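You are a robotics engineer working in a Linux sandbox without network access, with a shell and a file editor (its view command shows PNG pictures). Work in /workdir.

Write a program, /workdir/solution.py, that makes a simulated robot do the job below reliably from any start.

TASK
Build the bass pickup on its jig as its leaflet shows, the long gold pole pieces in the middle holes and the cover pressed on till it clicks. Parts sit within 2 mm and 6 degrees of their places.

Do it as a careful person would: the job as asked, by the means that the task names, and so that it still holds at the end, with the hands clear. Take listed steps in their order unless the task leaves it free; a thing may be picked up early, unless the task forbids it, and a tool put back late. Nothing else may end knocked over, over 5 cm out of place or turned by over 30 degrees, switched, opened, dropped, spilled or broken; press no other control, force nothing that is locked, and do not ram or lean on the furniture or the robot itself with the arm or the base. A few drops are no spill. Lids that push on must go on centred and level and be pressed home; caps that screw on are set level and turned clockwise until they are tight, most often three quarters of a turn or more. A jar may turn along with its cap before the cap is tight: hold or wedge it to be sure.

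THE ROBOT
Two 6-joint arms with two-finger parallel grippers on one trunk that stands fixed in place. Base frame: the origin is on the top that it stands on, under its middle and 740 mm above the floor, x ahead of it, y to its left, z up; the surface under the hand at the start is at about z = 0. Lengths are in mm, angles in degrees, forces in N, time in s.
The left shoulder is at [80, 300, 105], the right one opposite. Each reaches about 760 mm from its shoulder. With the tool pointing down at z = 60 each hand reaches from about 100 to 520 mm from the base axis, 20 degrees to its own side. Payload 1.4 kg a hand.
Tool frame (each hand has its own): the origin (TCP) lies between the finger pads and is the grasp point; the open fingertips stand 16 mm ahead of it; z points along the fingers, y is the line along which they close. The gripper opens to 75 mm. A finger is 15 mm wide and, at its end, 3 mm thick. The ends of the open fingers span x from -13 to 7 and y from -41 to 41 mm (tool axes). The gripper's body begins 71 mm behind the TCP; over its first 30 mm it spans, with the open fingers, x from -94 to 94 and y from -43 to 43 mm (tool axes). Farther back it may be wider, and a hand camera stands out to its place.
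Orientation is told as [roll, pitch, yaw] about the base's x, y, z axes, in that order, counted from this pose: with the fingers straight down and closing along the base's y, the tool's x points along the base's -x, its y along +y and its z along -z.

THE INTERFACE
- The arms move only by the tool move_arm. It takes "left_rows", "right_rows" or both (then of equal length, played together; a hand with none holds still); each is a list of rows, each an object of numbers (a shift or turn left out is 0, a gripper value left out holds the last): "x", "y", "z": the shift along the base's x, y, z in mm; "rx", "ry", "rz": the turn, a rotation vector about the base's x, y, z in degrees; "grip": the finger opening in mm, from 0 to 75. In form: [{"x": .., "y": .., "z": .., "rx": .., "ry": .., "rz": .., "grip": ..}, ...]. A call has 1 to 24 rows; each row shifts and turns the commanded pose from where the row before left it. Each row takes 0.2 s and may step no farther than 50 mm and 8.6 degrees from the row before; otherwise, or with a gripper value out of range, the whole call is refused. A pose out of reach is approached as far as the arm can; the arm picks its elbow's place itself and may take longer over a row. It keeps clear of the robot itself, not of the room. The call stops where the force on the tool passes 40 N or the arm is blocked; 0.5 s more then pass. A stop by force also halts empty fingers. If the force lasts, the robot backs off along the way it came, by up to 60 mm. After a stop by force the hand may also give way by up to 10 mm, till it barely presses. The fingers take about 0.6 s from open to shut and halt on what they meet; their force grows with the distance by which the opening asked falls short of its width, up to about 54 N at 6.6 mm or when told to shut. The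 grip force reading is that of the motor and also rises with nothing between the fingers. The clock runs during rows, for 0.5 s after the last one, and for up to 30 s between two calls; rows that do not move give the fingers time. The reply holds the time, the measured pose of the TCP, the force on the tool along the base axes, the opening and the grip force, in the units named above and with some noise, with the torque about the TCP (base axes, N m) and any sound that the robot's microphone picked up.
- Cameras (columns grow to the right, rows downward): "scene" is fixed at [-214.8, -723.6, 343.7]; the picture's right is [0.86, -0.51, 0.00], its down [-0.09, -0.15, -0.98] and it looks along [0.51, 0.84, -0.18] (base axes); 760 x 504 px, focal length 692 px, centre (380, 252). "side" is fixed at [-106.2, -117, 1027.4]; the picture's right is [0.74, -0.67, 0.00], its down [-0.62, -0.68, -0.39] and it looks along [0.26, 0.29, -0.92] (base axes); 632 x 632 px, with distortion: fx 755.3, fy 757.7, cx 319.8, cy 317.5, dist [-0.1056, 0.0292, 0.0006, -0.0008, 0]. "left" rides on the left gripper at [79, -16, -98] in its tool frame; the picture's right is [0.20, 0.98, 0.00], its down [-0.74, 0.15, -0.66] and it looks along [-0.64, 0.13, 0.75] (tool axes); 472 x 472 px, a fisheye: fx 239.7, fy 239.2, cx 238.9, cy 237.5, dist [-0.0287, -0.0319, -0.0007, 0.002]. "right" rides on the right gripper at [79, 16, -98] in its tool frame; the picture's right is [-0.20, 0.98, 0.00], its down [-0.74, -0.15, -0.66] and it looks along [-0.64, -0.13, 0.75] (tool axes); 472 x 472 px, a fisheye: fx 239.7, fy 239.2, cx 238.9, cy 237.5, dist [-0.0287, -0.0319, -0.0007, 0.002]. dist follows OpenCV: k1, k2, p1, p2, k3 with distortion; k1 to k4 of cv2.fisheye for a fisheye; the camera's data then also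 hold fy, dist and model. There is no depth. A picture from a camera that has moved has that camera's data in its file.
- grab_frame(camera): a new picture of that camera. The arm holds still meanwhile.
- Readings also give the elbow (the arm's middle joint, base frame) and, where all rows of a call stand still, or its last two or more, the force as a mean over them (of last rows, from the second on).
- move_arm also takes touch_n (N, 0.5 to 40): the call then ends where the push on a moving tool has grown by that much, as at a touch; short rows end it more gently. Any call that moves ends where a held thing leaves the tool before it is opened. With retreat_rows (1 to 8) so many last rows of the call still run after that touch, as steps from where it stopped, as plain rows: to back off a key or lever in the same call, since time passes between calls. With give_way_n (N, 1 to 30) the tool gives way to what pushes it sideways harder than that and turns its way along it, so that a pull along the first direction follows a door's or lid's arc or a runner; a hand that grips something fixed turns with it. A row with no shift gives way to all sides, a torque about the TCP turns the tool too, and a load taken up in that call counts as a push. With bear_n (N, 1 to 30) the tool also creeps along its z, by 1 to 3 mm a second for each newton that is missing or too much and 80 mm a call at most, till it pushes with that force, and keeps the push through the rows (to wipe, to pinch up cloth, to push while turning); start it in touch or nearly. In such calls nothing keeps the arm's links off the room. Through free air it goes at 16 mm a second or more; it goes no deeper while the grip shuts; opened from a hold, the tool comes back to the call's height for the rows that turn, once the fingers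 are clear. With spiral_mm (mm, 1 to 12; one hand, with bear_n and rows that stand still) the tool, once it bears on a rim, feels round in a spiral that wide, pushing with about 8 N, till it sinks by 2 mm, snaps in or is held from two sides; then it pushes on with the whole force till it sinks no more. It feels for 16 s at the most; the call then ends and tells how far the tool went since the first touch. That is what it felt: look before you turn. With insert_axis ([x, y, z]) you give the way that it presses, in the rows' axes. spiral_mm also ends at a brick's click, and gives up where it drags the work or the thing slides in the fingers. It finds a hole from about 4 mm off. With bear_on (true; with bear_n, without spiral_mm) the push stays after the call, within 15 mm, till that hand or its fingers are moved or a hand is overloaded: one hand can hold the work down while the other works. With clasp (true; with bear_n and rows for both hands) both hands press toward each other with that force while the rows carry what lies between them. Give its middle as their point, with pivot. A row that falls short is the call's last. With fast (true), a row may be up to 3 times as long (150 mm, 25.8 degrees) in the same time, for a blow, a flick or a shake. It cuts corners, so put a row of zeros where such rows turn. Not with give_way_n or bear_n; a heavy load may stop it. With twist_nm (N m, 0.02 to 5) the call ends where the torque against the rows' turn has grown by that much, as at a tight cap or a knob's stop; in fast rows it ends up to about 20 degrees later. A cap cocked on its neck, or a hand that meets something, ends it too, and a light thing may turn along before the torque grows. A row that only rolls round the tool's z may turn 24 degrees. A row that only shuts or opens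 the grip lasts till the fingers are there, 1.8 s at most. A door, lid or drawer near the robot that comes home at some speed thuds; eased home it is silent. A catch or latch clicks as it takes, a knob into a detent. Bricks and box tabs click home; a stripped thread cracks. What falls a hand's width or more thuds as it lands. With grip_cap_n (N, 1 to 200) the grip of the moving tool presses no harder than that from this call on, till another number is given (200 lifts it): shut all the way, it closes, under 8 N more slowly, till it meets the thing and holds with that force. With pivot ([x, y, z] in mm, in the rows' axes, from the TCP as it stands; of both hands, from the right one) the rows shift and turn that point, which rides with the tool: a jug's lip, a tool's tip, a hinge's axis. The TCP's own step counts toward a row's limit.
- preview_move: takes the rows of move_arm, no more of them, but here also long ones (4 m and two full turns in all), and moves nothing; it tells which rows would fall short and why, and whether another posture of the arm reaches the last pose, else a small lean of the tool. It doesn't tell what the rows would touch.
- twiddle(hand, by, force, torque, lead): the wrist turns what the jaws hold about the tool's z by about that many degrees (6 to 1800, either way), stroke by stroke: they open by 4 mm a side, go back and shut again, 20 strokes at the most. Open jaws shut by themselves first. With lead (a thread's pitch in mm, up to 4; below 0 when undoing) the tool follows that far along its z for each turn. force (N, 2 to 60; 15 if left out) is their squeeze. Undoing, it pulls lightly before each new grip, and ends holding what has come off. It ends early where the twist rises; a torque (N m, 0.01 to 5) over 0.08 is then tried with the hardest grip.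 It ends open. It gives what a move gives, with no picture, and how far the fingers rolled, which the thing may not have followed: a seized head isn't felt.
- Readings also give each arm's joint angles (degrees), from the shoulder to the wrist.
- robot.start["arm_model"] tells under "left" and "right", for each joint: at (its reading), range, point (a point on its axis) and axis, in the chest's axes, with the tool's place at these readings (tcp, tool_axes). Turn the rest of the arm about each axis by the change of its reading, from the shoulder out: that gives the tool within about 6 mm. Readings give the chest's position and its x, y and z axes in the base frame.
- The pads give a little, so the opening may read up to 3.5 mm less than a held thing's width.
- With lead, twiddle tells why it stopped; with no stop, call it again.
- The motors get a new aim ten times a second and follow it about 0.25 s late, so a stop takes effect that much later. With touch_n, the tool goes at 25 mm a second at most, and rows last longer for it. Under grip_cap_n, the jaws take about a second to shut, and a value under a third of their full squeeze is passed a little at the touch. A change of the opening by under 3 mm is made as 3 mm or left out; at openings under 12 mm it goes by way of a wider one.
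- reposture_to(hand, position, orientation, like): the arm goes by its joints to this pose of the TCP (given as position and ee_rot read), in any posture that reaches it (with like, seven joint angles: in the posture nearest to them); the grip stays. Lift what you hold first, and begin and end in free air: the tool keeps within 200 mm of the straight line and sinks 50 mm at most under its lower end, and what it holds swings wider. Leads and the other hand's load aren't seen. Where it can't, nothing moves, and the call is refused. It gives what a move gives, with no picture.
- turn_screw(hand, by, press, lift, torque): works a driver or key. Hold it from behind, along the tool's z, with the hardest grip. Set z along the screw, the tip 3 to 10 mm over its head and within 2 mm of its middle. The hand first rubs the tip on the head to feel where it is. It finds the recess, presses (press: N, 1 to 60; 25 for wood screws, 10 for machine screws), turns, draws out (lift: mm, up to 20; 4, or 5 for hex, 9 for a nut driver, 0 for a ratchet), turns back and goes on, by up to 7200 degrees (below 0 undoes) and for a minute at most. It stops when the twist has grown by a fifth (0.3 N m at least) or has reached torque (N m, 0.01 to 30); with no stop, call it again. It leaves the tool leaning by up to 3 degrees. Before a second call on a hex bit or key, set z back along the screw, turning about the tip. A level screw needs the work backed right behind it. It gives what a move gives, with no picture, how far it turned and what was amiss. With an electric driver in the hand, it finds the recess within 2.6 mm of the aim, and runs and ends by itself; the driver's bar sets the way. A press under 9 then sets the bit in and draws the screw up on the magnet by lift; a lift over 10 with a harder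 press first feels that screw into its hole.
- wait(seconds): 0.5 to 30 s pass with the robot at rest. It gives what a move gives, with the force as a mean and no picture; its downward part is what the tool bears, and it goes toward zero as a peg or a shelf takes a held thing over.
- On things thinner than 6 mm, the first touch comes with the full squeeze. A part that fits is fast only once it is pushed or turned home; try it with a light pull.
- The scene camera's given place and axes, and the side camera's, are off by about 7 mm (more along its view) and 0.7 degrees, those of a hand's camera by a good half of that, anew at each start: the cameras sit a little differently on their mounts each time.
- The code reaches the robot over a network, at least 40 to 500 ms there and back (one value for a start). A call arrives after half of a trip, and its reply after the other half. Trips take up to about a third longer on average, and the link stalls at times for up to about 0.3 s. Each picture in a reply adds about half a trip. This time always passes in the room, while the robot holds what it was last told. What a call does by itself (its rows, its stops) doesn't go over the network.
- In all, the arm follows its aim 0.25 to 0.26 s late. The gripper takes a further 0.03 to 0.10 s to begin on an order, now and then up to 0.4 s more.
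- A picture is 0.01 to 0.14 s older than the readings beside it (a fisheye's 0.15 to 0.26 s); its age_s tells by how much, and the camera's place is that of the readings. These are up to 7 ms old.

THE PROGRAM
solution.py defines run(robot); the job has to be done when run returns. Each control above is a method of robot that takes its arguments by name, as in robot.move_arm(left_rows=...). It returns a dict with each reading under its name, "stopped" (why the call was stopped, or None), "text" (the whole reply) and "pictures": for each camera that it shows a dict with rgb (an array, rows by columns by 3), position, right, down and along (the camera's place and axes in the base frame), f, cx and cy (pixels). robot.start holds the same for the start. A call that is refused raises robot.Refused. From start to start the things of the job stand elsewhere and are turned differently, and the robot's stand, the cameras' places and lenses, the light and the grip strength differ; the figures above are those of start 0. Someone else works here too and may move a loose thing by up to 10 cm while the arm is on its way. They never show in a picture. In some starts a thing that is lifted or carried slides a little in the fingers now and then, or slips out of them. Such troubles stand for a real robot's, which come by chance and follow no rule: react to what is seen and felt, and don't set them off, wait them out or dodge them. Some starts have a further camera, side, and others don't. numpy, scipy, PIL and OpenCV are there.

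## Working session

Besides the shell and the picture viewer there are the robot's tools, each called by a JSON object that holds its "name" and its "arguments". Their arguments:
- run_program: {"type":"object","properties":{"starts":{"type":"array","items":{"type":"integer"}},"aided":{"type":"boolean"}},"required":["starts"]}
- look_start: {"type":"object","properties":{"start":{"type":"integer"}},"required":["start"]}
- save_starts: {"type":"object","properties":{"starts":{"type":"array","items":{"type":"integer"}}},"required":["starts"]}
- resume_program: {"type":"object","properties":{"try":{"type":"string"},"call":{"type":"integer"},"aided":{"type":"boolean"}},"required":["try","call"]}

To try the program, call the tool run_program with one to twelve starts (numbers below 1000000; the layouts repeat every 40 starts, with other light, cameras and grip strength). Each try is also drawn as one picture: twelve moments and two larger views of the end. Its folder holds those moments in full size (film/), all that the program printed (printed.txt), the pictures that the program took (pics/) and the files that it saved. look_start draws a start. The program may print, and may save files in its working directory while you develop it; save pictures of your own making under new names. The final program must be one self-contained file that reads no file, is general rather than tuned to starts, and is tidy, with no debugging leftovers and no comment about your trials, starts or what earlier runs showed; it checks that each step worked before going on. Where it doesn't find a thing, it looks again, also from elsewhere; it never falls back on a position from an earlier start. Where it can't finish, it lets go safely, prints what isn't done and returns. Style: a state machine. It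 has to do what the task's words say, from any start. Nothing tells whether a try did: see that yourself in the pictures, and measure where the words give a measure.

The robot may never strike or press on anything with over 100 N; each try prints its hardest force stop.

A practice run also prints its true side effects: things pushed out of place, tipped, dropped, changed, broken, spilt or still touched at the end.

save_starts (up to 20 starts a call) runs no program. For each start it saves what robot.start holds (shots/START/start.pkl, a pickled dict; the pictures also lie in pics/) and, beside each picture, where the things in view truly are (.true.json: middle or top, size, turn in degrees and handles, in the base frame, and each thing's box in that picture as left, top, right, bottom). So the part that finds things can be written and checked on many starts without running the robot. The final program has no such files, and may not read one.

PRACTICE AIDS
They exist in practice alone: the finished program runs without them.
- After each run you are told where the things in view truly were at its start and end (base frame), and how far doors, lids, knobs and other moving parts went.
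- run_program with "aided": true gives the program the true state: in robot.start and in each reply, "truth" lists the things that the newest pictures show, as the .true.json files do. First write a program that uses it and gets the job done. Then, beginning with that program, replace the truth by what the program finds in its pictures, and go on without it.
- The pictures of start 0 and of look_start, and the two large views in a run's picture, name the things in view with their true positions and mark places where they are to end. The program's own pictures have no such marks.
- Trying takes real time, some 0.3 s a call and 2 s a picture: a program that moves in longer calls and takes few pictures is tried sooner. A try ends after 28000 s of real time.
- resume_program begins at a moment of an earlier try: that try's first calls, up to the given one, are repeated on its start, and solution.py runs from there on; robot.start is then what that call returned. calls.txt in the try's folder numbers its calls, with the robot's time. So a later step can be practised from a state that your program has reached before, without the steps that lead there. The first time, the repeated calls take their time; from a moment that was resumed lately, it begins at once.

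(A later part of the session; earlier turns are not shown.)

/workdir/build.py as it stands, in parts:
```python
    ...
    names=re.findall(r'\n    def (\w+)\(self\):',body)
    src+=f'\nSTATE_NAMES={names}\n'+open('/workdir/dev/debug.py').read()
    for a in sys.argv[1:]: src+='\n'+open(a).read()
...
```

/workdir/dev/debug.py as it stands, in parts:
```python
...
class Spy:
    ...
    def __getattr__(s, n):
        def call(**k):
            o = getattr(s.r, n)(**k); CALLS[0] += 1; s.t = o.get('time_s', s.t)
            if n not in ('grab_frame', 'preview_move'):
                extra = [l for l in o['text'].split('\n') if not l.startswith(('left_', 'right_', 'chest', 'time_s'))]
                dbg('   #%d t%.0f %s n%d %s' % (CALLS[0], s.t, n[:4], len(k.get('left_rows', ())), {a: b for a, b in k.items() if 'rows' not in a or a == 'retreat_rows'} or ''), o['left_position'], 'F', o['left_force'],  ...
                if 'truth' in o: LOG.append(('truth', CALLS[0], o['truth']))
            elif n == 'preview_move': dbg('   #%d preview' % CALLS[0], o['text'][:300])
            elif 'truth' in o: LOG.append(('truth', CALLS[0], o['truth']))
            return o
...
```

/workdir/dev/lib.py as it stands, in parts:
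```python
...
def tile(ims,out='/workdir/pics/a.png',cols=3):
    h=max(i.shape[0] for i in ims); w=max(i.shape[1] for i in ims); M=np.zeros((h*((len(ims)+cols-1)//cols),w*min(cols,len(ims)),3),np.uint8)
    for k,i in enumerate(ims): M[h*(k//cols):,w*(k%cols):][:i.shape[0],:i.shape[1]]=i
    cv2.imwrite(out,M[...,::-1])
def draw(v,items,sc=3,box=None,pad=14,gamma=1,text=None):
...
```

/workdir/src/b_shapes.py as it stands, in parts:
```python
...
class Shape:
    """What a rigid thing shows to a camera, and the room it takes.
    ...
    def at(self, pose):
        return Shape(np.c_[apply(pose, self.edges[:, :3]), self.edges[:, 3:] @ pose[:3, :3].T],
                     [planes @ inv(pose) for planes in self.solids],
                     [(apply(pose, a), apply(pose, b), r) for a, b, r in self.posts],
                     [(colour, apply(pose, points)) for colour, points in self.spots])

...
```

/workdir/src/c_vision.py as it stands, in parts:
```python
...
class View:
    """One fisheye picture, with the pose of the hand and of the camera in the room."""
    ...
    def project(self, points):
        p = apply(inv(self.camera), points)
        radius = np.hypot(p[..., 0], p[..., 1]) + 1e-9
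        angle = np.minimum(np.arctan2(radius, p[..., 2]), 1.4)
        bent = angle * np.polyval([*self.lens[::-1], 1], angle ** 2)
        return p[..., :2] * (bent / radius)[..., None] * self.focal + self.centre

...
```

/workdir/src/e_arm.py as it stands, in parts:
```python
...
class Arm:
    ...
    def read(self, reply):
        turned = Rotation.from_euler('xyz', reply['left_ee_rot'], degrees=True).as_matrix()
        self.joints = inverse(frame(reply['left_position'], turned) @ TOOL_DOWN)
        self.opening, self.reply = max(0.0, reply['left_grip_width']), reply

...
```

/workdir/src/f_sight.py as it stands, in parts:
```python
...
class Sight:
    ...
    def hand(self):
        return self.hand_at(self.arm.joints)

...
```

{"name": "run_program", "arguments": {"starts": [13,1]}}

```text
start 13: the program ran to its end; ended at 523 s after 378 calls; force stops 0; side effects: bp plate is still touched; picture: runs/008_start13/film.png
truly, at the start (base frame, mm): brass baseplate middle [176.0, 175.0, 7.0], turned 89.0 degrees; black coil middle [330.0, 498.0, 8.0], turned -12.0 degrees; cream coil middle [113.0, 424.0, 8.0], turned -3.0 degrees; short silver pole piece middle [322.0, 117.0, 16.0], turned -76.0 degrees; long gold pole piece middle [390.0, 176.0, 17.0], turned -76.0 degrees; long gold pole piece middle [274.0, 148.0, 17.0], turned -76.0 degrees; short silver pole piece middle [361.0, 126.0, 16.0], turned -76.0 degrees; short silver pole piece middle [351.0, 167.0, 16.0], turned -76.0 degrees; long gold pole piece middle [284.0, 107.0, 17.0], turned -76.0 degrees; long gold pole piece middle [400.0, 136.0, 17.0], turned -76.0 degrees; short silver pole piece middle [313.0, 158.0, 16.0], turned -76.0 degrees; blue pickup cover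 middle [395.0, 303.0, 9.0], turned -76.0 degrees; bass pickup leaflet middle [584.0, 293.0, 133.0], turned -93.0 degrees; pole piece holder middle [337.0, 142.0, 6.0], turned -76.0 degrees; cream pickup ring middle [385.0, -92.0, 18.0], turned -90.0 degrees; preamp battery middle [275.0, -125.0, 9.0], turned 0.0 degrees
truly, at the end (base frame, mm): brass baseplate middle [259.0, 312.0, 42.0], turned -90.0 degrees; black coil middle [330.0, 498.0, 8.0], turned -12.0 degrees; cream coil middle [113.0, 424.0, 8.0], turned -3.0 degrees; short silver pole piece middle [322.0, 117.0, 16.0], turned -76.0 degrees; long gold pole piece middle [390.0, 176.0, 17.0], turned -76.0 degrees; long gold pole piece middle [274.0, 148.0, 17.0], turned -76.0 degrees; short silver pole piece middle [361.0, 126.0, 16.0], turned -76.0 degrees; short silver pole piece middle [351.0, 167.0, 16.0], turned -76.0 degrees; long gold pole piece middle [400.0, 136.0, 17.0], turned -76.0 degrees; short silver pole piece middle [313.0, 158.0, 16.0], turned -76.0 degrees; blue pickup cover middle [395.0, 303.0, 9.0], turned -76.0 degrees; baseplate rest middle [235.0, 478.0, 8.0], turned -90.0 degrees; pole piece holder middle [337.0, 142.0, 6.0], turned -76.0 degrees; cream pickup ring middle [385.0, -92.0, 18.0], turned -90.0 degrees; preamp battery middle [275.0, -125.0, 9.0], turned 0.0 degrees; guitar body leaflet middle [643.0, -375.0, 183.0], turned -90.0 degrees
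built 0 calls 378 sim 523 real 555

start 1: the program ran to its end; ended at 95 s after 51 calls; force stops 0; side effects: bp coil1 is still touched; picture: runs/008_start1/film.png
truly, at the start (base frame, mm): brass baseplate middle [212.0, 317.0, 17.0], turned 150.0 degrees; black coil middle [109.0, 20.0, 8.0], turned 84.0 degrees; cream coil middle [381.0, 241.0, 8.0], turned -79.0 degrees; short silver pole piece middle [339.0, -75.0, 16.0], turned -73.0 degrees; long gold pole piece middle [403.0, -11.0, 17.0], turned -73.0 degrees; long gold pole piece middle [288.0, -47.0, 17.0], turned -73.0 degrees; short silver pole piece middle [377.0, -63.0, 16.0], turned -73.0 degrees; short silver pole piece middle [365.0, -23.0, 16.0], turned -73.0 degrees; long gold pole piece middle [301.0, -87.0, 17.0], turned -73.0 degrees; long gold pole piece middle [415.0, -51.0, 17.0], turned -73.0 degrees; short silver pole piece middle [326.0, -35.0, 16.0], turned -73.0 degrees; blue pickup cover middle [380.0, 114.0, 9.0], turned -124.0 degrees; cream pickup ring middle [385.0, -292.0, 18.0], turned -90.0 degrees; ribbed parts board middle [430.0, -250.0, 7.0], turned -90.0 degrees; cream pickup ring middle [385.0, -208.0, 18.0], turned -90.0 degrees; white pickguard middle [481.0, -248.0, 16.0], turned -90.0 degrees
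truly, at the end (base frame, mm): brass baseplate middle [260.0, 110.0, 35.0], turned 90.0 degrees; black coil middle [109.0, 20.0, 8.0], turned 84.0 degrees; cream coil middle [271.0, 109.0, 53.0], turned -90.0 degrees; short silver pole piece middle [339.0, -75.0, 16.0], turned -73.0 degrees; long gold pole piece middle [403.0, -11.0, 17.0], turned -73.0 degrees; long gold pole piece middle [288.0, -47.0, 17.0], turned -73.0 degrees; short silver pole piece middle [377.0, -63.0, 16.0], turned -73.0 degrees; short silver pole piece middle [365.0, -23.0, 16.0], turned -73.0 degrees; long gold pole piece middle [301.0, -87.0, 17.0], turned -73.0 degrees; long gold pole piece middle [415.0, -51.0, 17.0], turned -73.0 degrees; short silver pole piece middle [326.0, -35.0, 16.0], turned -73.0 degrees; blue pickup cover middle [380.0, 114.0, 9.0], turned -124.0 degrees; cream pickup ring middle [385.0, -292.0, 18.0], turned -90.0 degrees; ribbed parts board middle [430.0, -250.0, 7.0], turned -90.0 degrees; cream pickup ring middle [385.0, -208.0, 18.0], turned -90.0 degrees; white pickguard middle [481.0, -248.0, 16.0], turned -90.0 degrees
built 1 calls 51 sim 95 real 104
```

```bash
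cd /workdir; cat runs/008_start1/log.txt | cut -c1-190; grep -c . runs/008_start13/log.txt; grep -E "STATE" runs/008_start13/log.txt | awk '{print $2}' | tr '\n' ' '
```

```text
STATE calibrate 0 off [ 0.00  0.00  0.00  0.00  0.00  0.00]
   #1 t1 move n2  [400.5, 291.9, 120.6] F [0.1, -0.2, -0.3] g 75.1 0.0  left joints allow a turn about the tool's z of: [120.0, -120.0]
     fit@2 calibrate_mount d [-3.85 -1.14 -2.68  0.04 -0.17 -0.01] sup 0.97 col 1.00 seen 1.00
STATE study_jig 0 off [ 0.00  0.00  0.00  0.00  0.00  0.00]
     detect@3 cream coil [378.45 240.83  -0.88  -1.24   0.58 102.76] sup 1.00 col 1.00 seen 1.00 d228
     detect@3 black coil [366.05 627.03  -1.64  -0.50   5.41  91.20] sup 0.72 col 0.79 seen 1.00 d413
   #4 t6 move n13  [243.8, 234.0, 173.4] F [1.1, 1.8, 3.7] g 75.1 0.0  left joints allow a turn about the tool's z of: [130.0, -130.0]
     arrive q [ 20.00 -15.00 105.00  80.00  90.00   0.00] miss [-0.25  0.47  0.21 -0.08  0.01  0.05] lag [ 0.65  0.53  0.89 -1.22  1.14  0.75]
     detect@5 jig [256.87 110.81  -9.42   3.05  -0.27  91.67] sup 0.89 col 1.00 seen 1.00 d320
     detect@5 baseplate [223.59 314.75   9.86 -14.38   5.15 152.39] sup 0.97 col 0.84 seen 1.00 d260
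     detect@5 cream coil [395.36 243.76   1.31  -0.71  -0.06 104.29] sup 0.83 col 1.00 seen 1.00 d347
   #6 t14 move n20  [271.3, 113.8, 111.8] F [1.0, 1.6, 4.0] g 75.1 0.1  left joints allow a turn about the tool's z of: [60.0, -180.0]
     arrive q [ 46.00   8.00  99.00  73.00  86.00 -56.00] miss [-0.10 -0.75  0.13  0.35  0.16 -0.11] lag [ 0.75  1.28  0.76 -1.57  0.98  0.87]
     detect@7 jig [269.63 104.91  -0.20   0.09   1.22  92.19] sup 0.94 col 0.97 seen 1.00 d223
     detect@7 cream coil [394.79 240.23  -0.42  -1.25  -0.97 101.73] sup 0.82 col 1.00 seen 0.45 d233
     detect@7 black coil [120.53  24.13   5.85  -0.98  -0.01  82.37] sup 0.99 col 1.00 seen 0.68 d311
   #8 t21 move n18  [262.1, 110.1, 108.1] F [-0.3, 0.9, 3.3] g 75.1 0.0  left joints allow a turn about the tool's z of: [130.0, -120.0]
     arrive q [ 42.00   8.00  99.00  70.00  90.00   2.00] miss [ 0.30 -0.04  0.27 -0.58 -0.00  0.16] lag [ 0.45  1.32  0.50 -1.00  0.98  0.70]
     detect@9 jig [273.09 109.89  -0.25   0.28   0.61  89.28] sup 0.93 col 1.00 seen 1.00 d217
     detect@9 baseplate [ 274.00 -151.28   19.41   -5.79  -21.32   96.25] sup 0.75 col 0.92 seen 0.88 d363
     detect@9 cream coil [393.20 243.07   1.39  -0.55   0.09 101.22] sup 0.97 col 1.00 seen 1.00 d292
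     detect@9 black coil [121.19  22.35   3.43  -1.44  -0.22  83.60] sup 0.99 col 1.00 seen 1.00 d246
   #10 t27 move n17  [264.2, 113.2, 106.7] F [3.0, 0.1, 3.2] g 75.1 0.1  left joints allow a turn about the tool's z of: [190.0, -60.0]
     arrive q [  37.00    6.00  102.00   72.00   93.00   57.00] miss [-0.04  0.64  0.04  0.10 -0.00  0.18] lag [ 0.49  0.68  0.46 -1.09  0.99  0.53]
     detect@11 jig [273.52 112.96  -1.15   0.18   0.05  89.99] sup 0.95 col 1.00 seen 1.00 d218
     detect@11 baseplate [224.73 322.02   9.00 -12.95   3.72 151.96] sup 0.91 col 1.00 seen 1.00 d318
     detect@11 cream coil [397.34 245.98  -2.06  -0.83   0.21 101.20] sup 0.76 col 1.00 seen 0.62 d336
STATE search 0 off [ 0.01  0.00 -0.85 -1.68  0.69 -1.64]
STATE inspect 0 off [ 0.01  0.00 -0.85 -1.68  0.69 -1.64]
   #12 t33 move n14  [214.6, 318.0, 104.6] F [-0.1, 0.9, 3.6] g 75.1 0.2  left joints allow a turn about the tool's z of: [130.0, -130.0]
     arrive q [ -8.00 -18.00 124.00  72.00  89.00   2.00] miss [ 0.01 -0.42  0.14 -0.05  0.29  0.33] lag [ 0.47  1.10  0.33 -1.04  0.70  0.20]
     detect@13 baseplate [223.11 323.15  11.58 -12.81   4.18 150.25] sup 0.98 col 0.98 seen 1.00 d204
    >plan_grasp best (2.1, array([ -6.07,   0.00,  16.13, 180.00, -15.00,  -0.00]))
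STATE approach 0 off [ 0.01  0.00 -0.85 -1.68  0.69 -1.64]
   #14 t39 move n14  [213.1, 315.0, 56.1] F [0.3, 2.0, 3.0] g 67.0 0.1  left joints allow a turn about the tool's z of: [100.0, -140.0]
     arrive q [ 13.00  -7.00 131.00  65.00 104.00 -12.00] miss [-0.05  0.21 -0.23 -0.05 -0.37 -0.63] lag [ 0.52  0.89  0.55 -1.00  1.07  0.83]
     fit@15 sight_source d [-1.40  0.23  0.03 -0.84  0.78 -0.06] sup 0.86 col 0.98 seen 1.00
    >approach error [-2.79 -5.76 18.66 -1.18 -0.56 -0.66]
   #16 t42 move n7  [212.2, 314.4, 37.2] F [0.7, 2.2, 3.7] g 67.0 0.0  left joints allow a turn about the tool's z of: [100.0, 0.0]
     arrive q [ 14.00  -5.00 135.00  60.00 105.00 -11.00] miss [-0.08 -0.38 -0.05  0.16 -0.25 -0.05] lag [ 0.60  1.27  0.61 -1.16  1.32  0.88]
     fit@17 sight_source d [-0.53  0.36  0.20 -0.00 -0.51  0.00] sup 0.83 col 0.89 seen 1.00
    >approach error [-0.18 -1.03  0.56 -0.25  0.80  0.15]
STATE take 0 off [ 0.01  0.00 -0.85 -1.68  0.69 -1.64]
   #18 t44 move n7  [214.7, 315.4, 26.2] F [-0.4, 0.3, 6.6] g 67.0 0.0  left joints allow a turn about the tool's z of: [100.0, 0.0]
   #20 t46 move n2  [214.4, 315.4, 25.7] F [-0.8, 0.6, 5.9] g 52.9 58.9  left joints allow a turn about the tool's z of: [110.0, 0.0]
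   #22 t48 move n7  [216.2, 315.0, 41.4] F [1.2, -0.1, -4.8] g 52.9 58.6  left joints allow a turn about the tool's z of: [100.0, -140.0]
   #23 t50 move n6  [218.8, 314.8, 94.1] F [0.9, 1.4, -4.9] g 52.9 59.1  left joints allow a turn about the tool's z of: [110.0, -140.0]
     fit@24 sight_held d [ 0.30  0.18  1.57  0.88  0.13  0.08] sup 0.87 col 0.72 seen 0.89
STATE align 0 off [ 0.01  0.00 -0.85 -1.68  0.69 -1.64]
   #25 t55 move n18  [263.0, 111.1, 56.9] F [-0.8, 0.5, 1.5] g 52.9 59.1  left joints allow a turn about the tool's z of: [80.0, -160.0]
     arrive q [ 53.00  23.00  97.00  74.00  99.00 -34.00] miss [ 0.08 -0.17  0.52 -0.60 -0.29 -0.00] lag [ 0.52  1.44  0.09 -0.55  1.61  0.89]
STATE sight_both 0 off [ 0.01  0.00 -0.85 -1.68  0.69 -1.64]
     fit@26 sight_held d [-0.06  0.02  0.02 -0.35  0.14 -0.07] sup 0.81 col 0.68 seen 0.89
     fit@26 find_jig d [ 0.48 -2.32  2.18 -0.00 -0.24 -0.38] sup 0.95 col 1.00 seen 0.48
    >align error [-0.94 -1.61  3.76 -0.31  0.27  0.30]
   #27 t58 move n8  [262.0, 111.9, 53.8] F [1.3, 0.6, 1.7] g 52.9 58.9  left joints allow a turn about the tool's z of: [80.0, -160.0]
     arrive q [ 53.00  23.00  98.00  73.00  99.00 -34.00] miss [-0.15 -0.29  0.10 -0.06 -0.10  0.07] lag [ 0.67  1.73 -0.01 -0.49  1.71  0.82]
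STATE sight_both 0 off [ 0.00  0.29 -0.95 -1.82  0.65 -1.95]
     fit@28 sight_held d [ 0.02  0.02 -0.04 -0.30  0.07 -0.06] sup 0.77 col 0.70 seen 0.89
     fit@28 find_jig d [ 0.36 -1.40  0.69 -0.11 -0.28 -0.18] sup 0.94 col 1.00 seen 0.50
    >align error [ 0.02 -0.38  0.35 -0.46  0.26  0.10]
STATE insert 0 off [-0.00  0.37 -0.96 -1.84  0.70 -1.98]
   #29 t61 move n8  [261.7, 111.9, 45.9] F [1.7, -1.8, 7.6] g 52.9 58.7  left joints allow a turn about the tool's z of: [80.0, -160.0]
STATE sight_both 0 off [-0.00  0.37 -0.96 -1.84  0.70 -1.98]
     fit@30 sight_held d [ 0.00  0.01 -0.16 -0.19  0.14  0.03] sup 0.73 col 0.69 seen 0.89
     fit@30 find_jig d [ 1.37 -0.73  0.09  0.00 -0.40 -0.13] sup 0.92 col 1.00 seen 0.55
    >insert error [ 1.06  0.26  4.41 -0.78 -0.18  0.08]
STATE release 0 off [-0.01  0.39 -0.93 -1.76  0.75 -1.96]
   #31 t62 move n2  [261.9, 112.9, 41.2] F [-0.1, -0.2, 2.8] g 62.9 0.1  left joints allow a turn about the tool's z of: [80.0, -160.0]
   #32 t64 move n7  [264.2, 110.5, 91.2] F [1.7, 0.0, -3.5] g 62.9 0.1  left joints allow a turn about the tool's z of: [80.0, -160.0]
   #33 t66 move n2  [263.8, 110.2, 91.5] F [2.1, -1.4, -3.4] g 75.1 0.1  left joints allow a turn about the tool's z of: [80.0, -160.0]
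     fit@34 find_jig d [-1.27 -1.09  0.01 -0.06 -0.34 -0.18] sup 0.95 col 1.00 seen 0.73
     fit@34 release d [-0.91 -0.02  5.61  0.44 -0.10  0.08] sup 0.86 col 0.97 seen 1.00
    >release error [-0.91 -0.02  5.61  0.44 -0.10  0.08]
STATE search 1 off [-0.01  0.41 -0.96 -1.81  0.79 -1.93]
STATE inspect 1 off [-0.01  0.41 -0.96 -1.81  0.79 -1.93]
   #35 t68 move n3  [265.0, 108.4, 99.7] F [-0.3, 3.2, -3.1] g 75.1 0.0  left joints allow a turn about the tool's z of: [80.0, -160.0]
   #36 t73 move n23  [386.0, 244.3, 107.6] F [0.0, 1.1, 3.0] g 75.1 0.0  left joints allow a turn about the tool's z of: [120.0, -120.0]
     arrive q [  9.00  21.00  84.00  73.00  89.00   2.00] miss [ 0.21 -0.08 -0.22  0.52  0.58  0.09] lag [ 0.46  1.81  0.21 -1.01  1.13  0.73]
     detect@37 cream coil [392.81 245.74  -1.10   0.03  -0.36 100.93] sup 1.00 col 1.00 seen 1.00 d214
     detect@37 black coil [398.77 542.23   5.40  -0.90   0.55  90.49] sup 0.73 col 0.89 seen 0.84 d364
    >plan_grasp best (1.5, array([ -2.00,   0.00,  24.50, 180.00,   0.00,  -0.00]))
STATE approach 1 off [-0.01  0.37 -0.98 -1.81  0.77 -1.94]
   #38 t78 move n18  [380.4, 246.2, 56.9] F [-1.2, 1.7, 2.4] g 35.9 0.0  left joints allow a turn about the tool's z of: [50.0, -190.0]
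     arrive q [ 16.00  19.00  97.00  66.00  89.00 -61.00] miss [-0.35  0.47 -0.45  0.30 -0.07 -0.10] lag [ 0.80  1.33  0.66 -1.32  1.20  0.83]
     fit@39 sight_source d [-0.93 -0.79  0.58 -0.58 -0.23 -0.05] sup 0.99 col 0.59 seen 1.00
    >approach error [-2.51 -0.94 19.16 -0.84  0.44  0.29]
   #40 t81 move n8  [379.3, 242.8, 37.2] F [0.1, 1.2, 2.5] g 35.9 0.1  left joints allow a turn about the tool's z of: [50.0, -190.0]
     arrive q [ 17.00  21.00 101.00  61.00  90.00 -60.00] miss [-0.01 -0.17  0.21 -0.10 -0.36 -0.30] lag [ 0.81  1.50  0.45 -1.21  1.56  1.13]
     fit@41 sight_source d [-0.30 -0.59 -0.23 -0.96  0.16 -0.03] sup 0.96 col 0.44 seen 1.00
    >approach error [ 0.49  0.35 -0.08 -0.98  0.24 -0.25]
STATE take 1 off [-0.01  0.32 -1.02 -1.71  0.66 -1.96]
   #42 t84 move n7  [380.0, 242.3, 20.8] F [1.0, 0.6, 2.6] g 35.9 0.1  left joints allow a turn about the tool's z of: [50.0, -190.0]
   #44 t85 move n2  [379.7, 242.2, 20.8] F [-3.5, 1.9, 3.6] g 22.1 59.3  left joints allow a turn about the tool's z of: [50.0, -190.0]
   #46 t88 move n7  [380.7, 241.4, 32.1] F [1.4, 0.0, -4.9] g 22.1 58.9  left joints allow a turn about the tool's z of: [50.0, -190.0]
   #47 t90 move n7  [383.5, 240.7, 90.1] F [0.8, -0.1, -4.4] g 22.1 59.6  left joints allow a turn about the tool's z of: [50.0, -190.0]
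     fit@48 sight_held d [ 0.55 -0.30  1.75 -0.89  0.61 -0.10] sup 0.92 col 0.39 seen 0.79
STATE align 1 off [-0.01  0.32 -1.02 -1.71  0.66 -1.96]
   #49 t91 move n3  [385.7, 240.1, 94.0] F [-2.2, 1.3, -3.8] g 22.1 58.7  left joints allow a turn about the tool's z of: [50.0, -190.0]
   #50 t95 move n15  [272.5, 113.9, 68.2] F [0.2, 2.0, 1.8] g 22.1 58.9  left joints allow a turn about the tool's z of: [70.0, -170.0]
     arrive q [ 46.00  13.00 102.00  68.00  89.00 -42.00] miss [ 0.30  0.67  0.24 -0.60  0.07  0.42] lag [ 0.52  0.83  0.22 -0.61  1.49  0.71]
STATE sight_both 1 off [-0.01  0.32 -1.02 -1.71  0.66 -1.96]
     fit@51 sight_held d [ 0.23  0.03  0.26 -0.05 -0.16  0.03] sup 0.90 col 0.01 seen 0.79
684
calibrate study_jig search inspect approach take inspect approach take inspect approach take inspect approach take inspect approach take inspect approach take inspect approach take inspect approach take inspect approach take inspect approach take inspect approach take inspect approach take inspect approach take inspect approach take inspect approach take inspect approach take inspect approach take inspect approach take inspect approach take inspect approach take align sight_both sight_both sight_both sight_both sight_both sight_both sight_both sight_both insert sight_both align sight_both sight_both sight_both sight_both sight_both sight_both sight_both sight_both insert sight_both align sight_both sight_both sight_both sight_both sight_both sight_both sight_both sight_both insert sight_both align sight_both sight_both sight_both insert sight_both 
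```

```bash
cd /workdir; cat >> dev/lib.py <<'E'
def loadrun(run):
    d=glob.glob(f'/workdir/runs/*{run}')[-1] if not run.startswith('/') else run
    return d,pickle.load(open(d+'/log.pkl','rb'))
def getview(d,L,n):
    e=next(e for e in L if e[0]=='view' and e[1]==n); p=json.load(open(f'{d}/pics/{n:03d}_left.json')); p['rgb']=cv2.imread(f'{d}/pics/{n:03d}_left.png')[...,::-1].copy()
    v=View(p,e[2],e[3],e[4],e[5],e[6]); v.number=n; return v
def mkshape(dd): s=Shape(); s.__dict__.update(dd); return s
def fitsof(L,n): return [e for e in L if e[0]=='fit' and e[1]==n]
E
cat > v.py <<'E'
# usage: v.py run n n n ... [s=scale] [raw] [box=a,b,c,d] [c=cols] [g=gamma]; run:n also allowed
exec(open('/workdir/dev/lib.py').read())
o=dict(a.split('=') for a in sys.argv[2:] if '=' in a); ims=[]; C={}
for a in sys.argv[2:]:
    if '=' in a or a=='raw': continue
    run,n=a.split(':') if ':' in a else (sys.argv[1],a); n=int(n)
    if run not in C: C[run]=loadrun(run)
    d,L=C[run]; v=getview(d,L,n); items=[]
    for e in fitsof(L,n):
        X=v.hand@inv(e[3]); items.append((mkshape(e[5]),X@e[10][0],Shape(solids=e[8]).at(X).solids))
    box=np.array([int(x) for x in o.get('box','70,30,400,330').split(',')])
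    ims.append(draw(v,[] if 'raw' in sys.argv else items,float(o.get('s',1.75)),box,gamma=float(o.get('g',.8)),text=f'{run}:{n}'))
tile(ims,cols=int(o.get('c',3)))
E
python v.py 008_start1 19 21 26 30 34 41 48 51 008_start13:23 raw; sed -n 28,52p runs/008_start13/log.txt | cut -c1-150
```

```text
     detect@12 baseplate [ 158.24  171.42    3.91    0.78    2.90   88.74] sup 0.89 col 1.00 seen 1.00 d211
    >plan_grasp best (1.1, array([ -2.00,   0.00,  15.70, 180.00,   0.00,  -0.00]))
STATE approach 0 off [ 0.00 -0.40  0.07  3.79 -0.23  0.08]
   #13 t32 move n14  [166.8, 158.2, 45.5] F [0.0, 1.6, 2.7] g 67.1 0.1  left joints allow a turn about the tool's z of: [90.0, -170.0]
     arrive q [ 59.00 -16.00 135.00  55.00  88.00 -33.00] miss [-0.15  0.25  0.27 -0.15 -0.22  0.00] lag [ 0.89  0.55  0.45 -0.99  1.05  0.91]
     fit@14 sight_source d [ 1.30  0.10  1.67  0.24 -1.49  0.35] sup 0.82 col 0.98 seen 1.00
    >approach error [ 0.28  1.56 16.77 -0.18  1.30 -0.21]
   #15 t34 move n7  [166.3, 156.2, 29.6] F [1.7, 0.5, 3.5] g 67.1 0.0  left joints allow a turn about the tool's z of: [90.0, -170.0]
     arrive q [ 59.00 -13.00 138.00  51.00  89.00 -32.00] miss [ 0.45 -0.36 -0.05 -0.07 -0.16  0.17] lag [ 0.44  0.91  0.50 -0.93  1.21  0.74]
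     fit@16 sight_source d [-0.48 -0.06 -0.53 -0.86  0.03  0.13] sup 0.79 col 0.93 seen 1.00
    >approach error [ 1.14  0.80  1.35 -0.77  0.42 -0.44]
STATE take 0 off [ 0.00 -0.40  0.07  3.79 -0.23  0.08]
   #17 t36 move n7  [167.1, 157.7, 19.4] F [2.5, 0.3, 9.6] g 67.1 0.0  left joints allow a turn about the tool's z of: [60.0, -170.0]
   #19 t38 move n2  [165.1, 158.5, 18.6] F [-0.5, 1.6, 9.2] g 52.8 56.1  left joints allow a turn about the tool's z of: [70.0, -170.0]
   #21 t40 move n7  [166.3, 157.9, 33.7] F [3.0, 0.5, -5.3] g 52.8 55.9  left joints allow a turn about the tool's z of: [90.0, -170.0]
   #22 t42 move n7  [166.4, 157.3, 95.6] F [2.7, 0.4, -5.4] g 52.8 55.9  left joints allow a turn about the tool's z of: [90.0, -170.0]
     fit@23 sight_held d [-0.97  0.08 -0.49 -0.12 -0.01  0.09] sup 0.75 col 0.33 seen 0.91
   #24 t44 move n2  [166.4, 157.7, 97.3] F [2.1, 0.3, -4.5] g 74.8 0.1  left joints allow a turn about the tool's z of: [90.0, -170.0]
STATE inspect 0 off [ 0.00 -0.40  0.07  3.79 -0.23  0.08]
   #25 t47 move n13  [169.8, 160.5, 105.6] F [0.4, 1.4, 2.5] g 74.8 0.0  left joints allow a turn about the tool's z of: [130.0, -130.0]
     arrive q [ 52.00 -19.00 124.00  66.00  90.00  -0.00] miss [-0.49  0.11 -0.24  0.39 -0.19 -0.38] lag [ 0.93  0.81  0.74 -1.32  1.40  1.12]
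     detect@26 baseplate [156.41 168.25   3.54  -0.30   2.59  89.17] sup 0.91 col 0.99 seen 1.00 d213
    >plan_grasp best (1.2, array([ -2.00,   0.00,  15.70, 180.00,   0.00,  -0.00]))
STATE approach 0 off [ 0.00 -0.40  0.07  3.79 -0.23  0.08]
   #27 t52 move n14  [165.9, 152.7, 46.5] F [0.4, 1.5, 3.7] g 66.8 0.0  left joints allow a turn about the tool's z of: [90.0, -160.0]Traceback (most recent call last):
  File "/workdir/v.py", line 8, in <module>
    d,L=C[run]; v=getview(d,L,n); items=[]
                  ~~~~~~~^^^^^^^
  File "<string>", line 34, in getview
FileNotFoundError: [Errno 2] No such file or directory: '/workdir/runs/008_start1/pics/019_left.json'
```

View /workdir/pics/a.png

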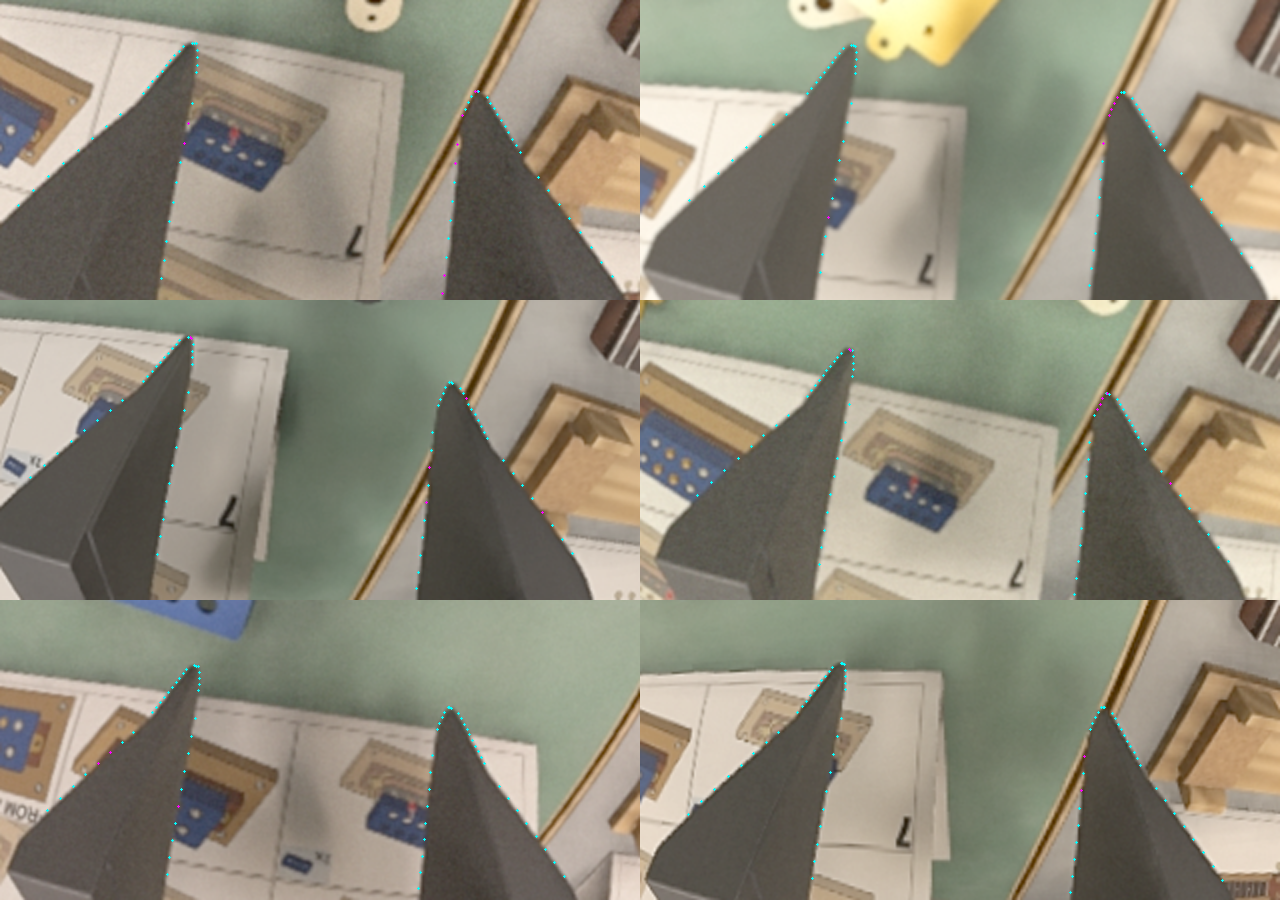

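```bash
cd /workdir; ls runs/008_start1/pics | tr '\n' ' ' | cut -c1-900; head -8 runs/008_start1/calls.txt | cut -c1-200; du -sh runs/008_start13; ls runs/008_start13/pics | wc -l
```

```text
000_left.json 000_left.png 000_right.json 000_right.png 000_scene.json 000_scene.png 000_side.json 000_side.png 002_left.json 002_left.png 003_left.json 003_left.png 006_left.json 006_left.png 009_left.json 009_left.png 012_left.json 012_left.png 015_left.json 015_left.png 018_left.json 018_left.png 021_left.json 021_left.png 023_left.json 023_left.png 026_left.json 026_left.png 028_left.json 028_left.png 032_left.json 032_left.png 034_left.json 034_left.png 037_left.json 037_left.png 039_left.json 039_left.png 044_left.json 044_left.png 048_left.json 048_left.png 051_left.json 051_left.png 053_left.json 053_left.png 056_left.json 056_left.png 058_left.json 058_left.png 062_left.json 062_left.png 066_left.json 066_left.png 
1 1.1 s move_arm
2 1.3 s grab_frame
3 1.7 s grab_frame
4 6.3 s move_arm
5 6.5 s grab_frame
6 13.6 s move_arm
7 13.8 s grab_frame
8 20.6 s move_arm
55M	runs/008_start13
340
```

```bash
cd /workdir; python - <<'E'
p='dev/lib.py'; s=open(p).read()
s=s.replace("""    e=next(e for e in L if e[0]=='view' and e[1]==n); p=json.load(open(f'{d}/pics/{n:03d}_left.json')); p['rgb']=cv2.imread(f'{d}/pics/{n:03d}_left.png')[...,::-1].copy()""",
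"""    V=[e for e in L if e[0]=='view']; k=[e[1] for e in V].index(n); e=V[k]; F=sorted(glob.glob(f'{d}/pics/*_left.png'),key=lambda f:int(f.split('/')[-1].split('_')[0])); f=F[len(F)-len(V)+k][:-4]
    p=json.load(open(f+'.json')); p['rgb']=cv2.imread(f+'.png')[...,::-1].copy()""")
open(p,'w').write(s)
p='dev/debug.py'; s=open(p).read()
s=s.replace("if not l.startswith(('left_', 'right_', 'chest', 'time_s'))","if not l.startswith(('left_', 'right_', 'chest', 'time_s', 'left joints', 'right joints'))")
open(p,'w').write(s)
E
python v.py 008_start1 19 21 26 30 34 41 48 51 008_start13:23 raw
```

```text
(no output)
```

View /workdir/pics/a.png

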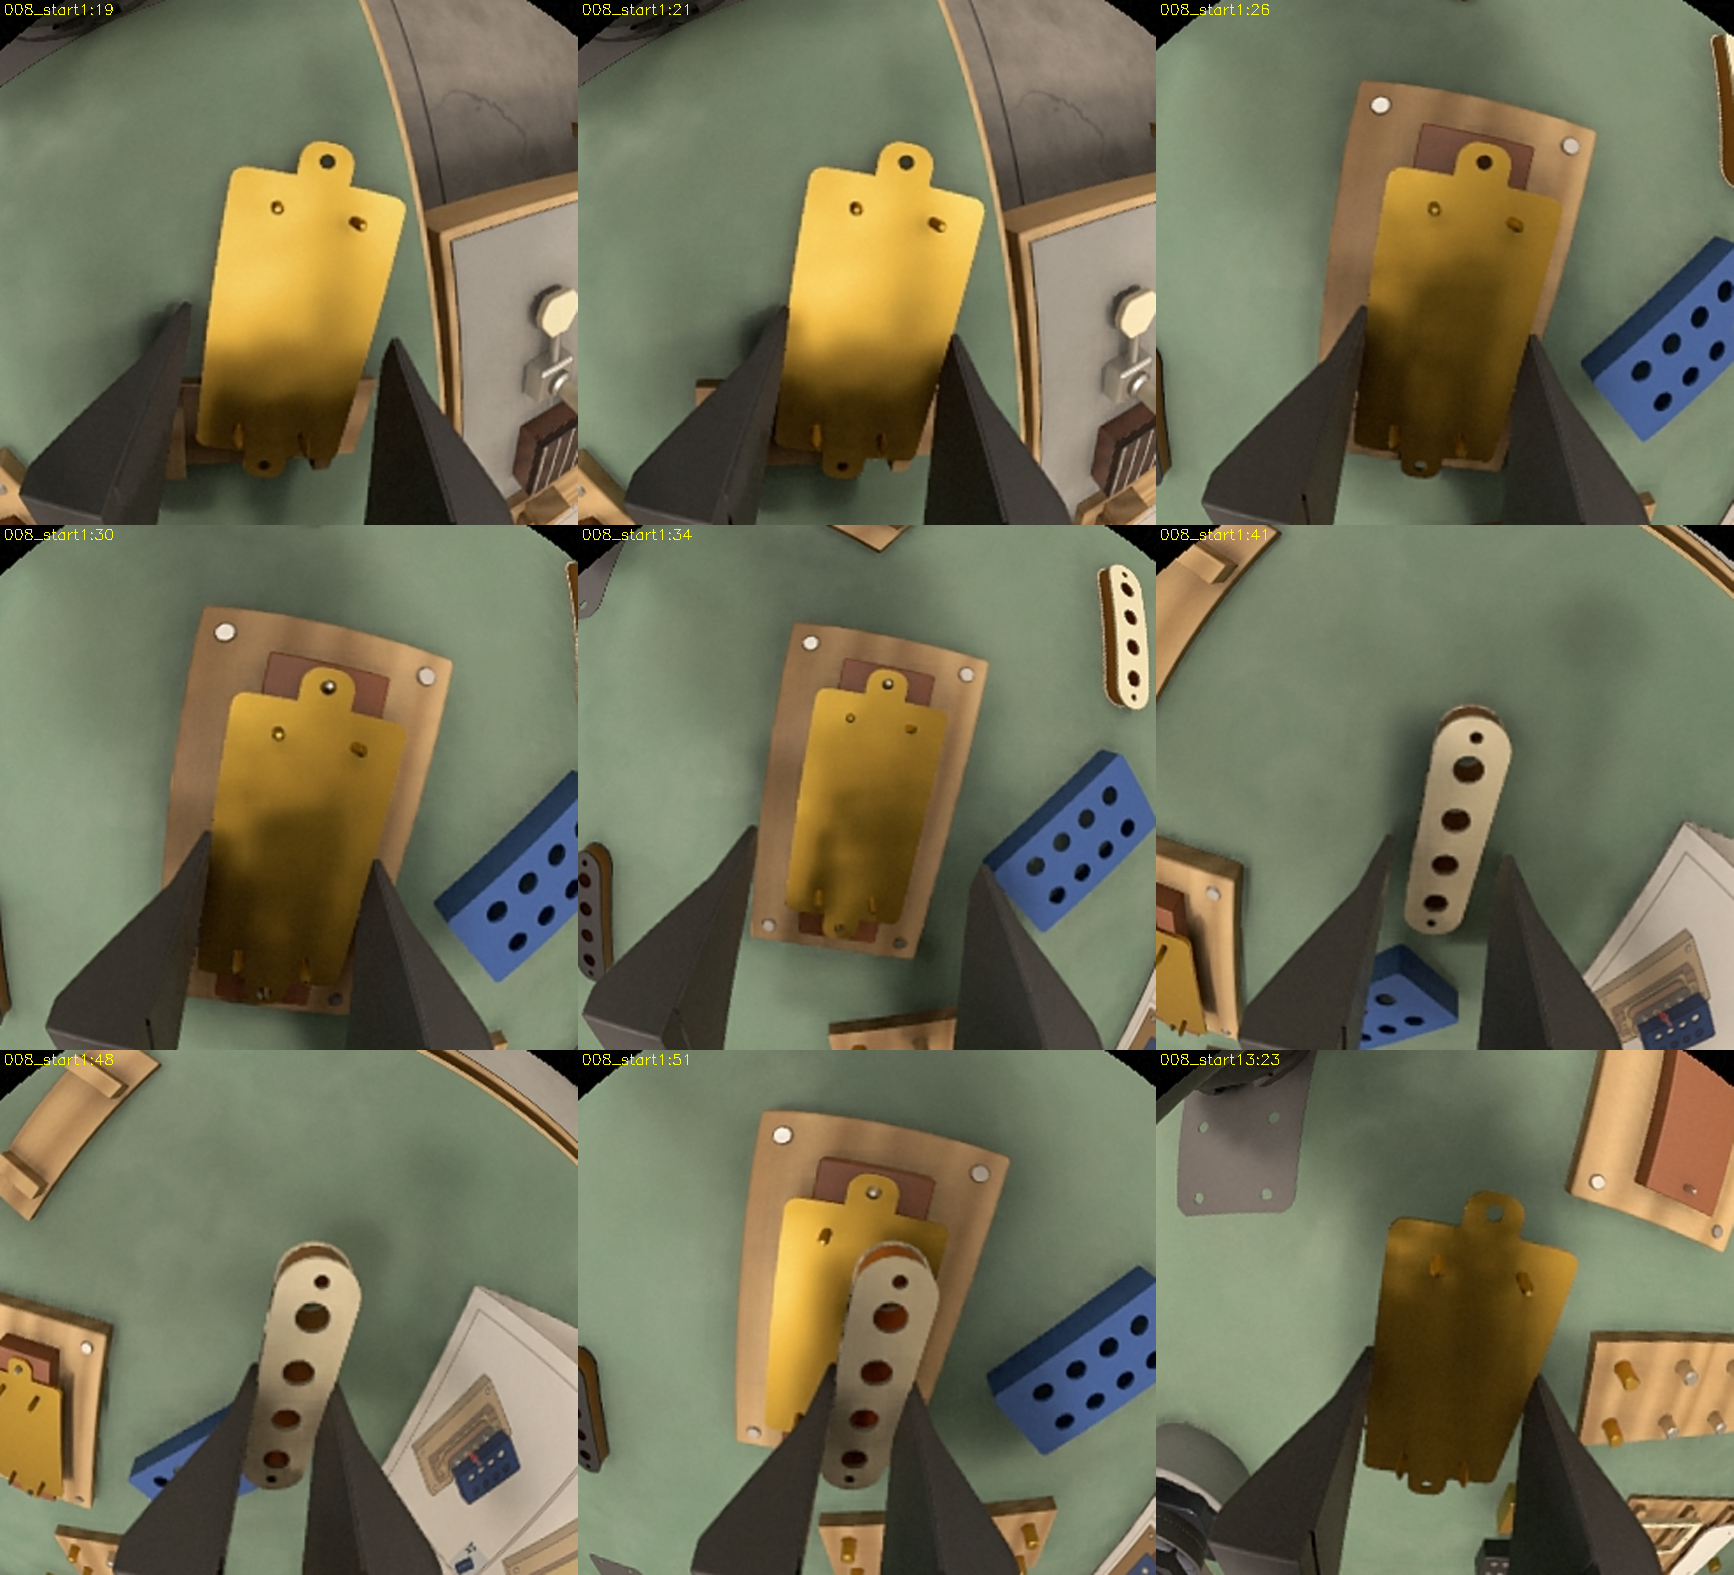

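```bash
cd /workdir; cat > /tmp/t.py <<'E'
exec(open('/workdir/dev/lib.py').read())
ims=[]
def crop(run,n,P,r=60,sc=6):
    d,L=loadrun(run); v=getview(d,L,n); u=v.project(np.array([P],float))[0].astype(int); b=np.clip(np.r_[u-r,u+r],0,472)
    ims.append(draw(v,[],sc,b,gamma=.7,text=f'{run}:{n}'))
for n in(37,39,48): crop('008_start1',n,(273,150,28),48)
crop('008_start13',12,(158,171,3),72,4);
crop('008_start13',10,(158,171,3),48); crop('008_start13',8,(158,171,3),48)
tile(ims,cols=3)
E
python /tmp/t.py; grep -n "STATE align" runs/008_start13/log.txt | head -1; awk '/STATE align/{f=1} f' runs/008_start13/log.txt | grep -E "error|arrive|#" | cut -c1-170 | sed 's/left joints.*//' | head -34
```

```text
485:STATE align 0 off [ 0.00 -0.40  0.07  3.79 -0.23  0.08]
   #310 t435 move n24  [247.0, 283.7, 92.5] F [2.1, -0.7, -1.2] g 52.8 55.9  
   #311 t438 move n11  [261.9, 319.3, 59.2] F [-1.6, 1.3, 2.3] g 52.8 55.8  
     arrive q [-17.00 -15.00 133.00  59.00  90.00  74.00] miss [ 0.00  0.47 -0.37 -0.03  0.61  0.18] lag [ 0.47  0.65  0.71 -0.99  0.61  0.89]
    >align error [-2.68  2.06  5.49 -0.85  0.93  0.27]
   #313 t440 move n8  [259.1, 319.3, 54.3] F [-0.8, 2.2, 2.1] g 52.8 56.1  
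     arrive q [-18.00 -16.00 134.00  58.00  90.00  73.00] miss [ 0.15 -0.11 -0.11  0.19  0.28  0.30] lag [ 0.32  0.76  0.81 -1.18  0.33  0.59]
    >align error [-2.38 -0.34  0.43 -0.29  0.33 -0.04]
   #315 t442 move n8  [258.9, 318.3, 53.5] F [-0.6, 0.7, 4.7] g 52.8 56.4  
     arrive q [-18.00 -16.00 134.00  57.00  89.00  73.00] miss [ 0.01  0.07  0.03 -0.01 -0.10 -0.04] lag [ 0.31  0.69  0.78 -1.17  0.43  0.64]
    >align error [-1.03 -0.46 -0.18 -0.03 -0.30 -0.09]
   #317 t445 move n8  [259.0, 319.3, 53.8] F [-2.5, 2.1, 3.7] g 52.8 55.5  
     arrive q [-18.00 -16.00 134.00  57.00  90.00  73.00] miss [-0.27  0.04 -0.03  0.03 -0.26 -0.15] lag [ 0.58  0.66  0.81 -1.20  0.69  0.79]
    >align error [-1.95 -0.54 -0.25  0.17 -0.23  0.10]
   #319 t447 move n8  [259.1, 319.4, 53.4] F [-4.0, 1.2, 4.4] g 52.8 56.0  
     arrive q [-18.00 -16.00 134.00  58.00  90.00  73.00] miss [-0.20 -0.07  0.16 -0.21 -0.06 -0.11] lag [ 0.78  0.73  0.66 -0.99  0.75  0.90]
    >align error [-1.95 -0.56 -0.39  0.11 -0.14  0.03]
   #321 t450 move n8  [258.6, 318.2, 53.1] F [-3.2, 3.0, 3.0] g 52.8 56.0  
     arrive q [-18.00 -16.00 134.00  57.00  90.00  73.00] miss [ 0.02 -0.02  0.10  0.03 -0.14 -0.15] lag [ 0.76  0.75  0.55 -1.02  0.90  1.05]
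    >align error [-1.22 -1.32 -0.68 -0.11 -0.34 -0.04]
   #323 t452 move n8  [258.9, 318.7, 53.1] F [-4.1, 1.1, 3.1] g 52.8 56.1  
     arrive q [-18.00 -16.00 134.00  58.00  90.00  73.00] miss [-0.16  0.25  0.07 -0.04 -0.17 -0.17] lag [ 0.92  0.50  0.48 -0.98  1.06  1.22]
    >align error [-1.52 -0.83 -0.44 -0.32 -0.25 -0.23]
   #325 t454 move n8  [259.6, 318.5, 54.2] F [-0.5, 2.1, 1.9] g 52.8 56.1  
     arrive q [-18.00 -16.00 134.00  57.00  90.00  73.00] miss [ 0.18  0.20 -0.24  0.19  0.02  0.18] lag [ 0.75  0.30  0.72 -1.17  1.04  1.04]
    >align error [-1.26 -0.13  0.21 -0.13  0.21 -0.09]
   #327 t457 move n8  [260.2, 319.0, 54.3] F [-2.0, 0.5, 2.4] g 52.8 55.6  
     arrive q [-18.00 -16.00 134.00  57.00  90.00  73.00] miss [ 0.41 -0.02 -0.16 -0.03  0.40  0.35] lag [ 0.33  0.31  0.88 -1.14  0.64  0.70]
   #328 t459 move n8  [259.8, 320.1, 52.9] F [-1.4, 0.6, 17.6] g 52.8 55.8  
    >insert error [-1.89  0.96 11.11 -0.03 -0.07 -0.27]
   #330 t461 move n6  [259.1, 319.1, 97.2] F [0.0, 0.7, -5.3] g 52.8 56.3  
   #331 t464 move n10  [258.8, 319.4, 62.1] F [-1.3, 1.7, 2.1] g 52.8 56.7  
     arrive q [-18.00 -16.00 133.00  59.00  90.00  73.00] miss [-0.11 -0.27  0.01  0.11  0.11 -0.16] lag [ 0.45  0.59  0.87 -1.25  0.54  0.86]
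    >align error [-2.46 -0.68  8.98 -0.24  0.37  0.02]
   #333 t466 move n8  [258.5, 320.0, 53.7] F [-1.6, 2.0, 3.4] g 52.8 55.8  Traceback (most recent call last):
  File "/tmp/t.py", line 8, in <module>
    crop('008_start13',10,(158,171,3),48); crop('008_start13',8,(158,171,3),48)
    ~~~~^^^^^^^^^^^^^^^^^^^^^^^^^^^^^^^^^
  File "/tmp/t.py", line 4, in crop
    d,L=loadrun(run); v=getview(d,L,n); u=v.project(np.array([P],float))[0].astype(int); b=np.clip(np.r_[u-r,u+r],0,472)
                        ~~~~~~~^^^^^^^
  File "<string>", line 34, in getview
ValueError: 10 is not in list
```

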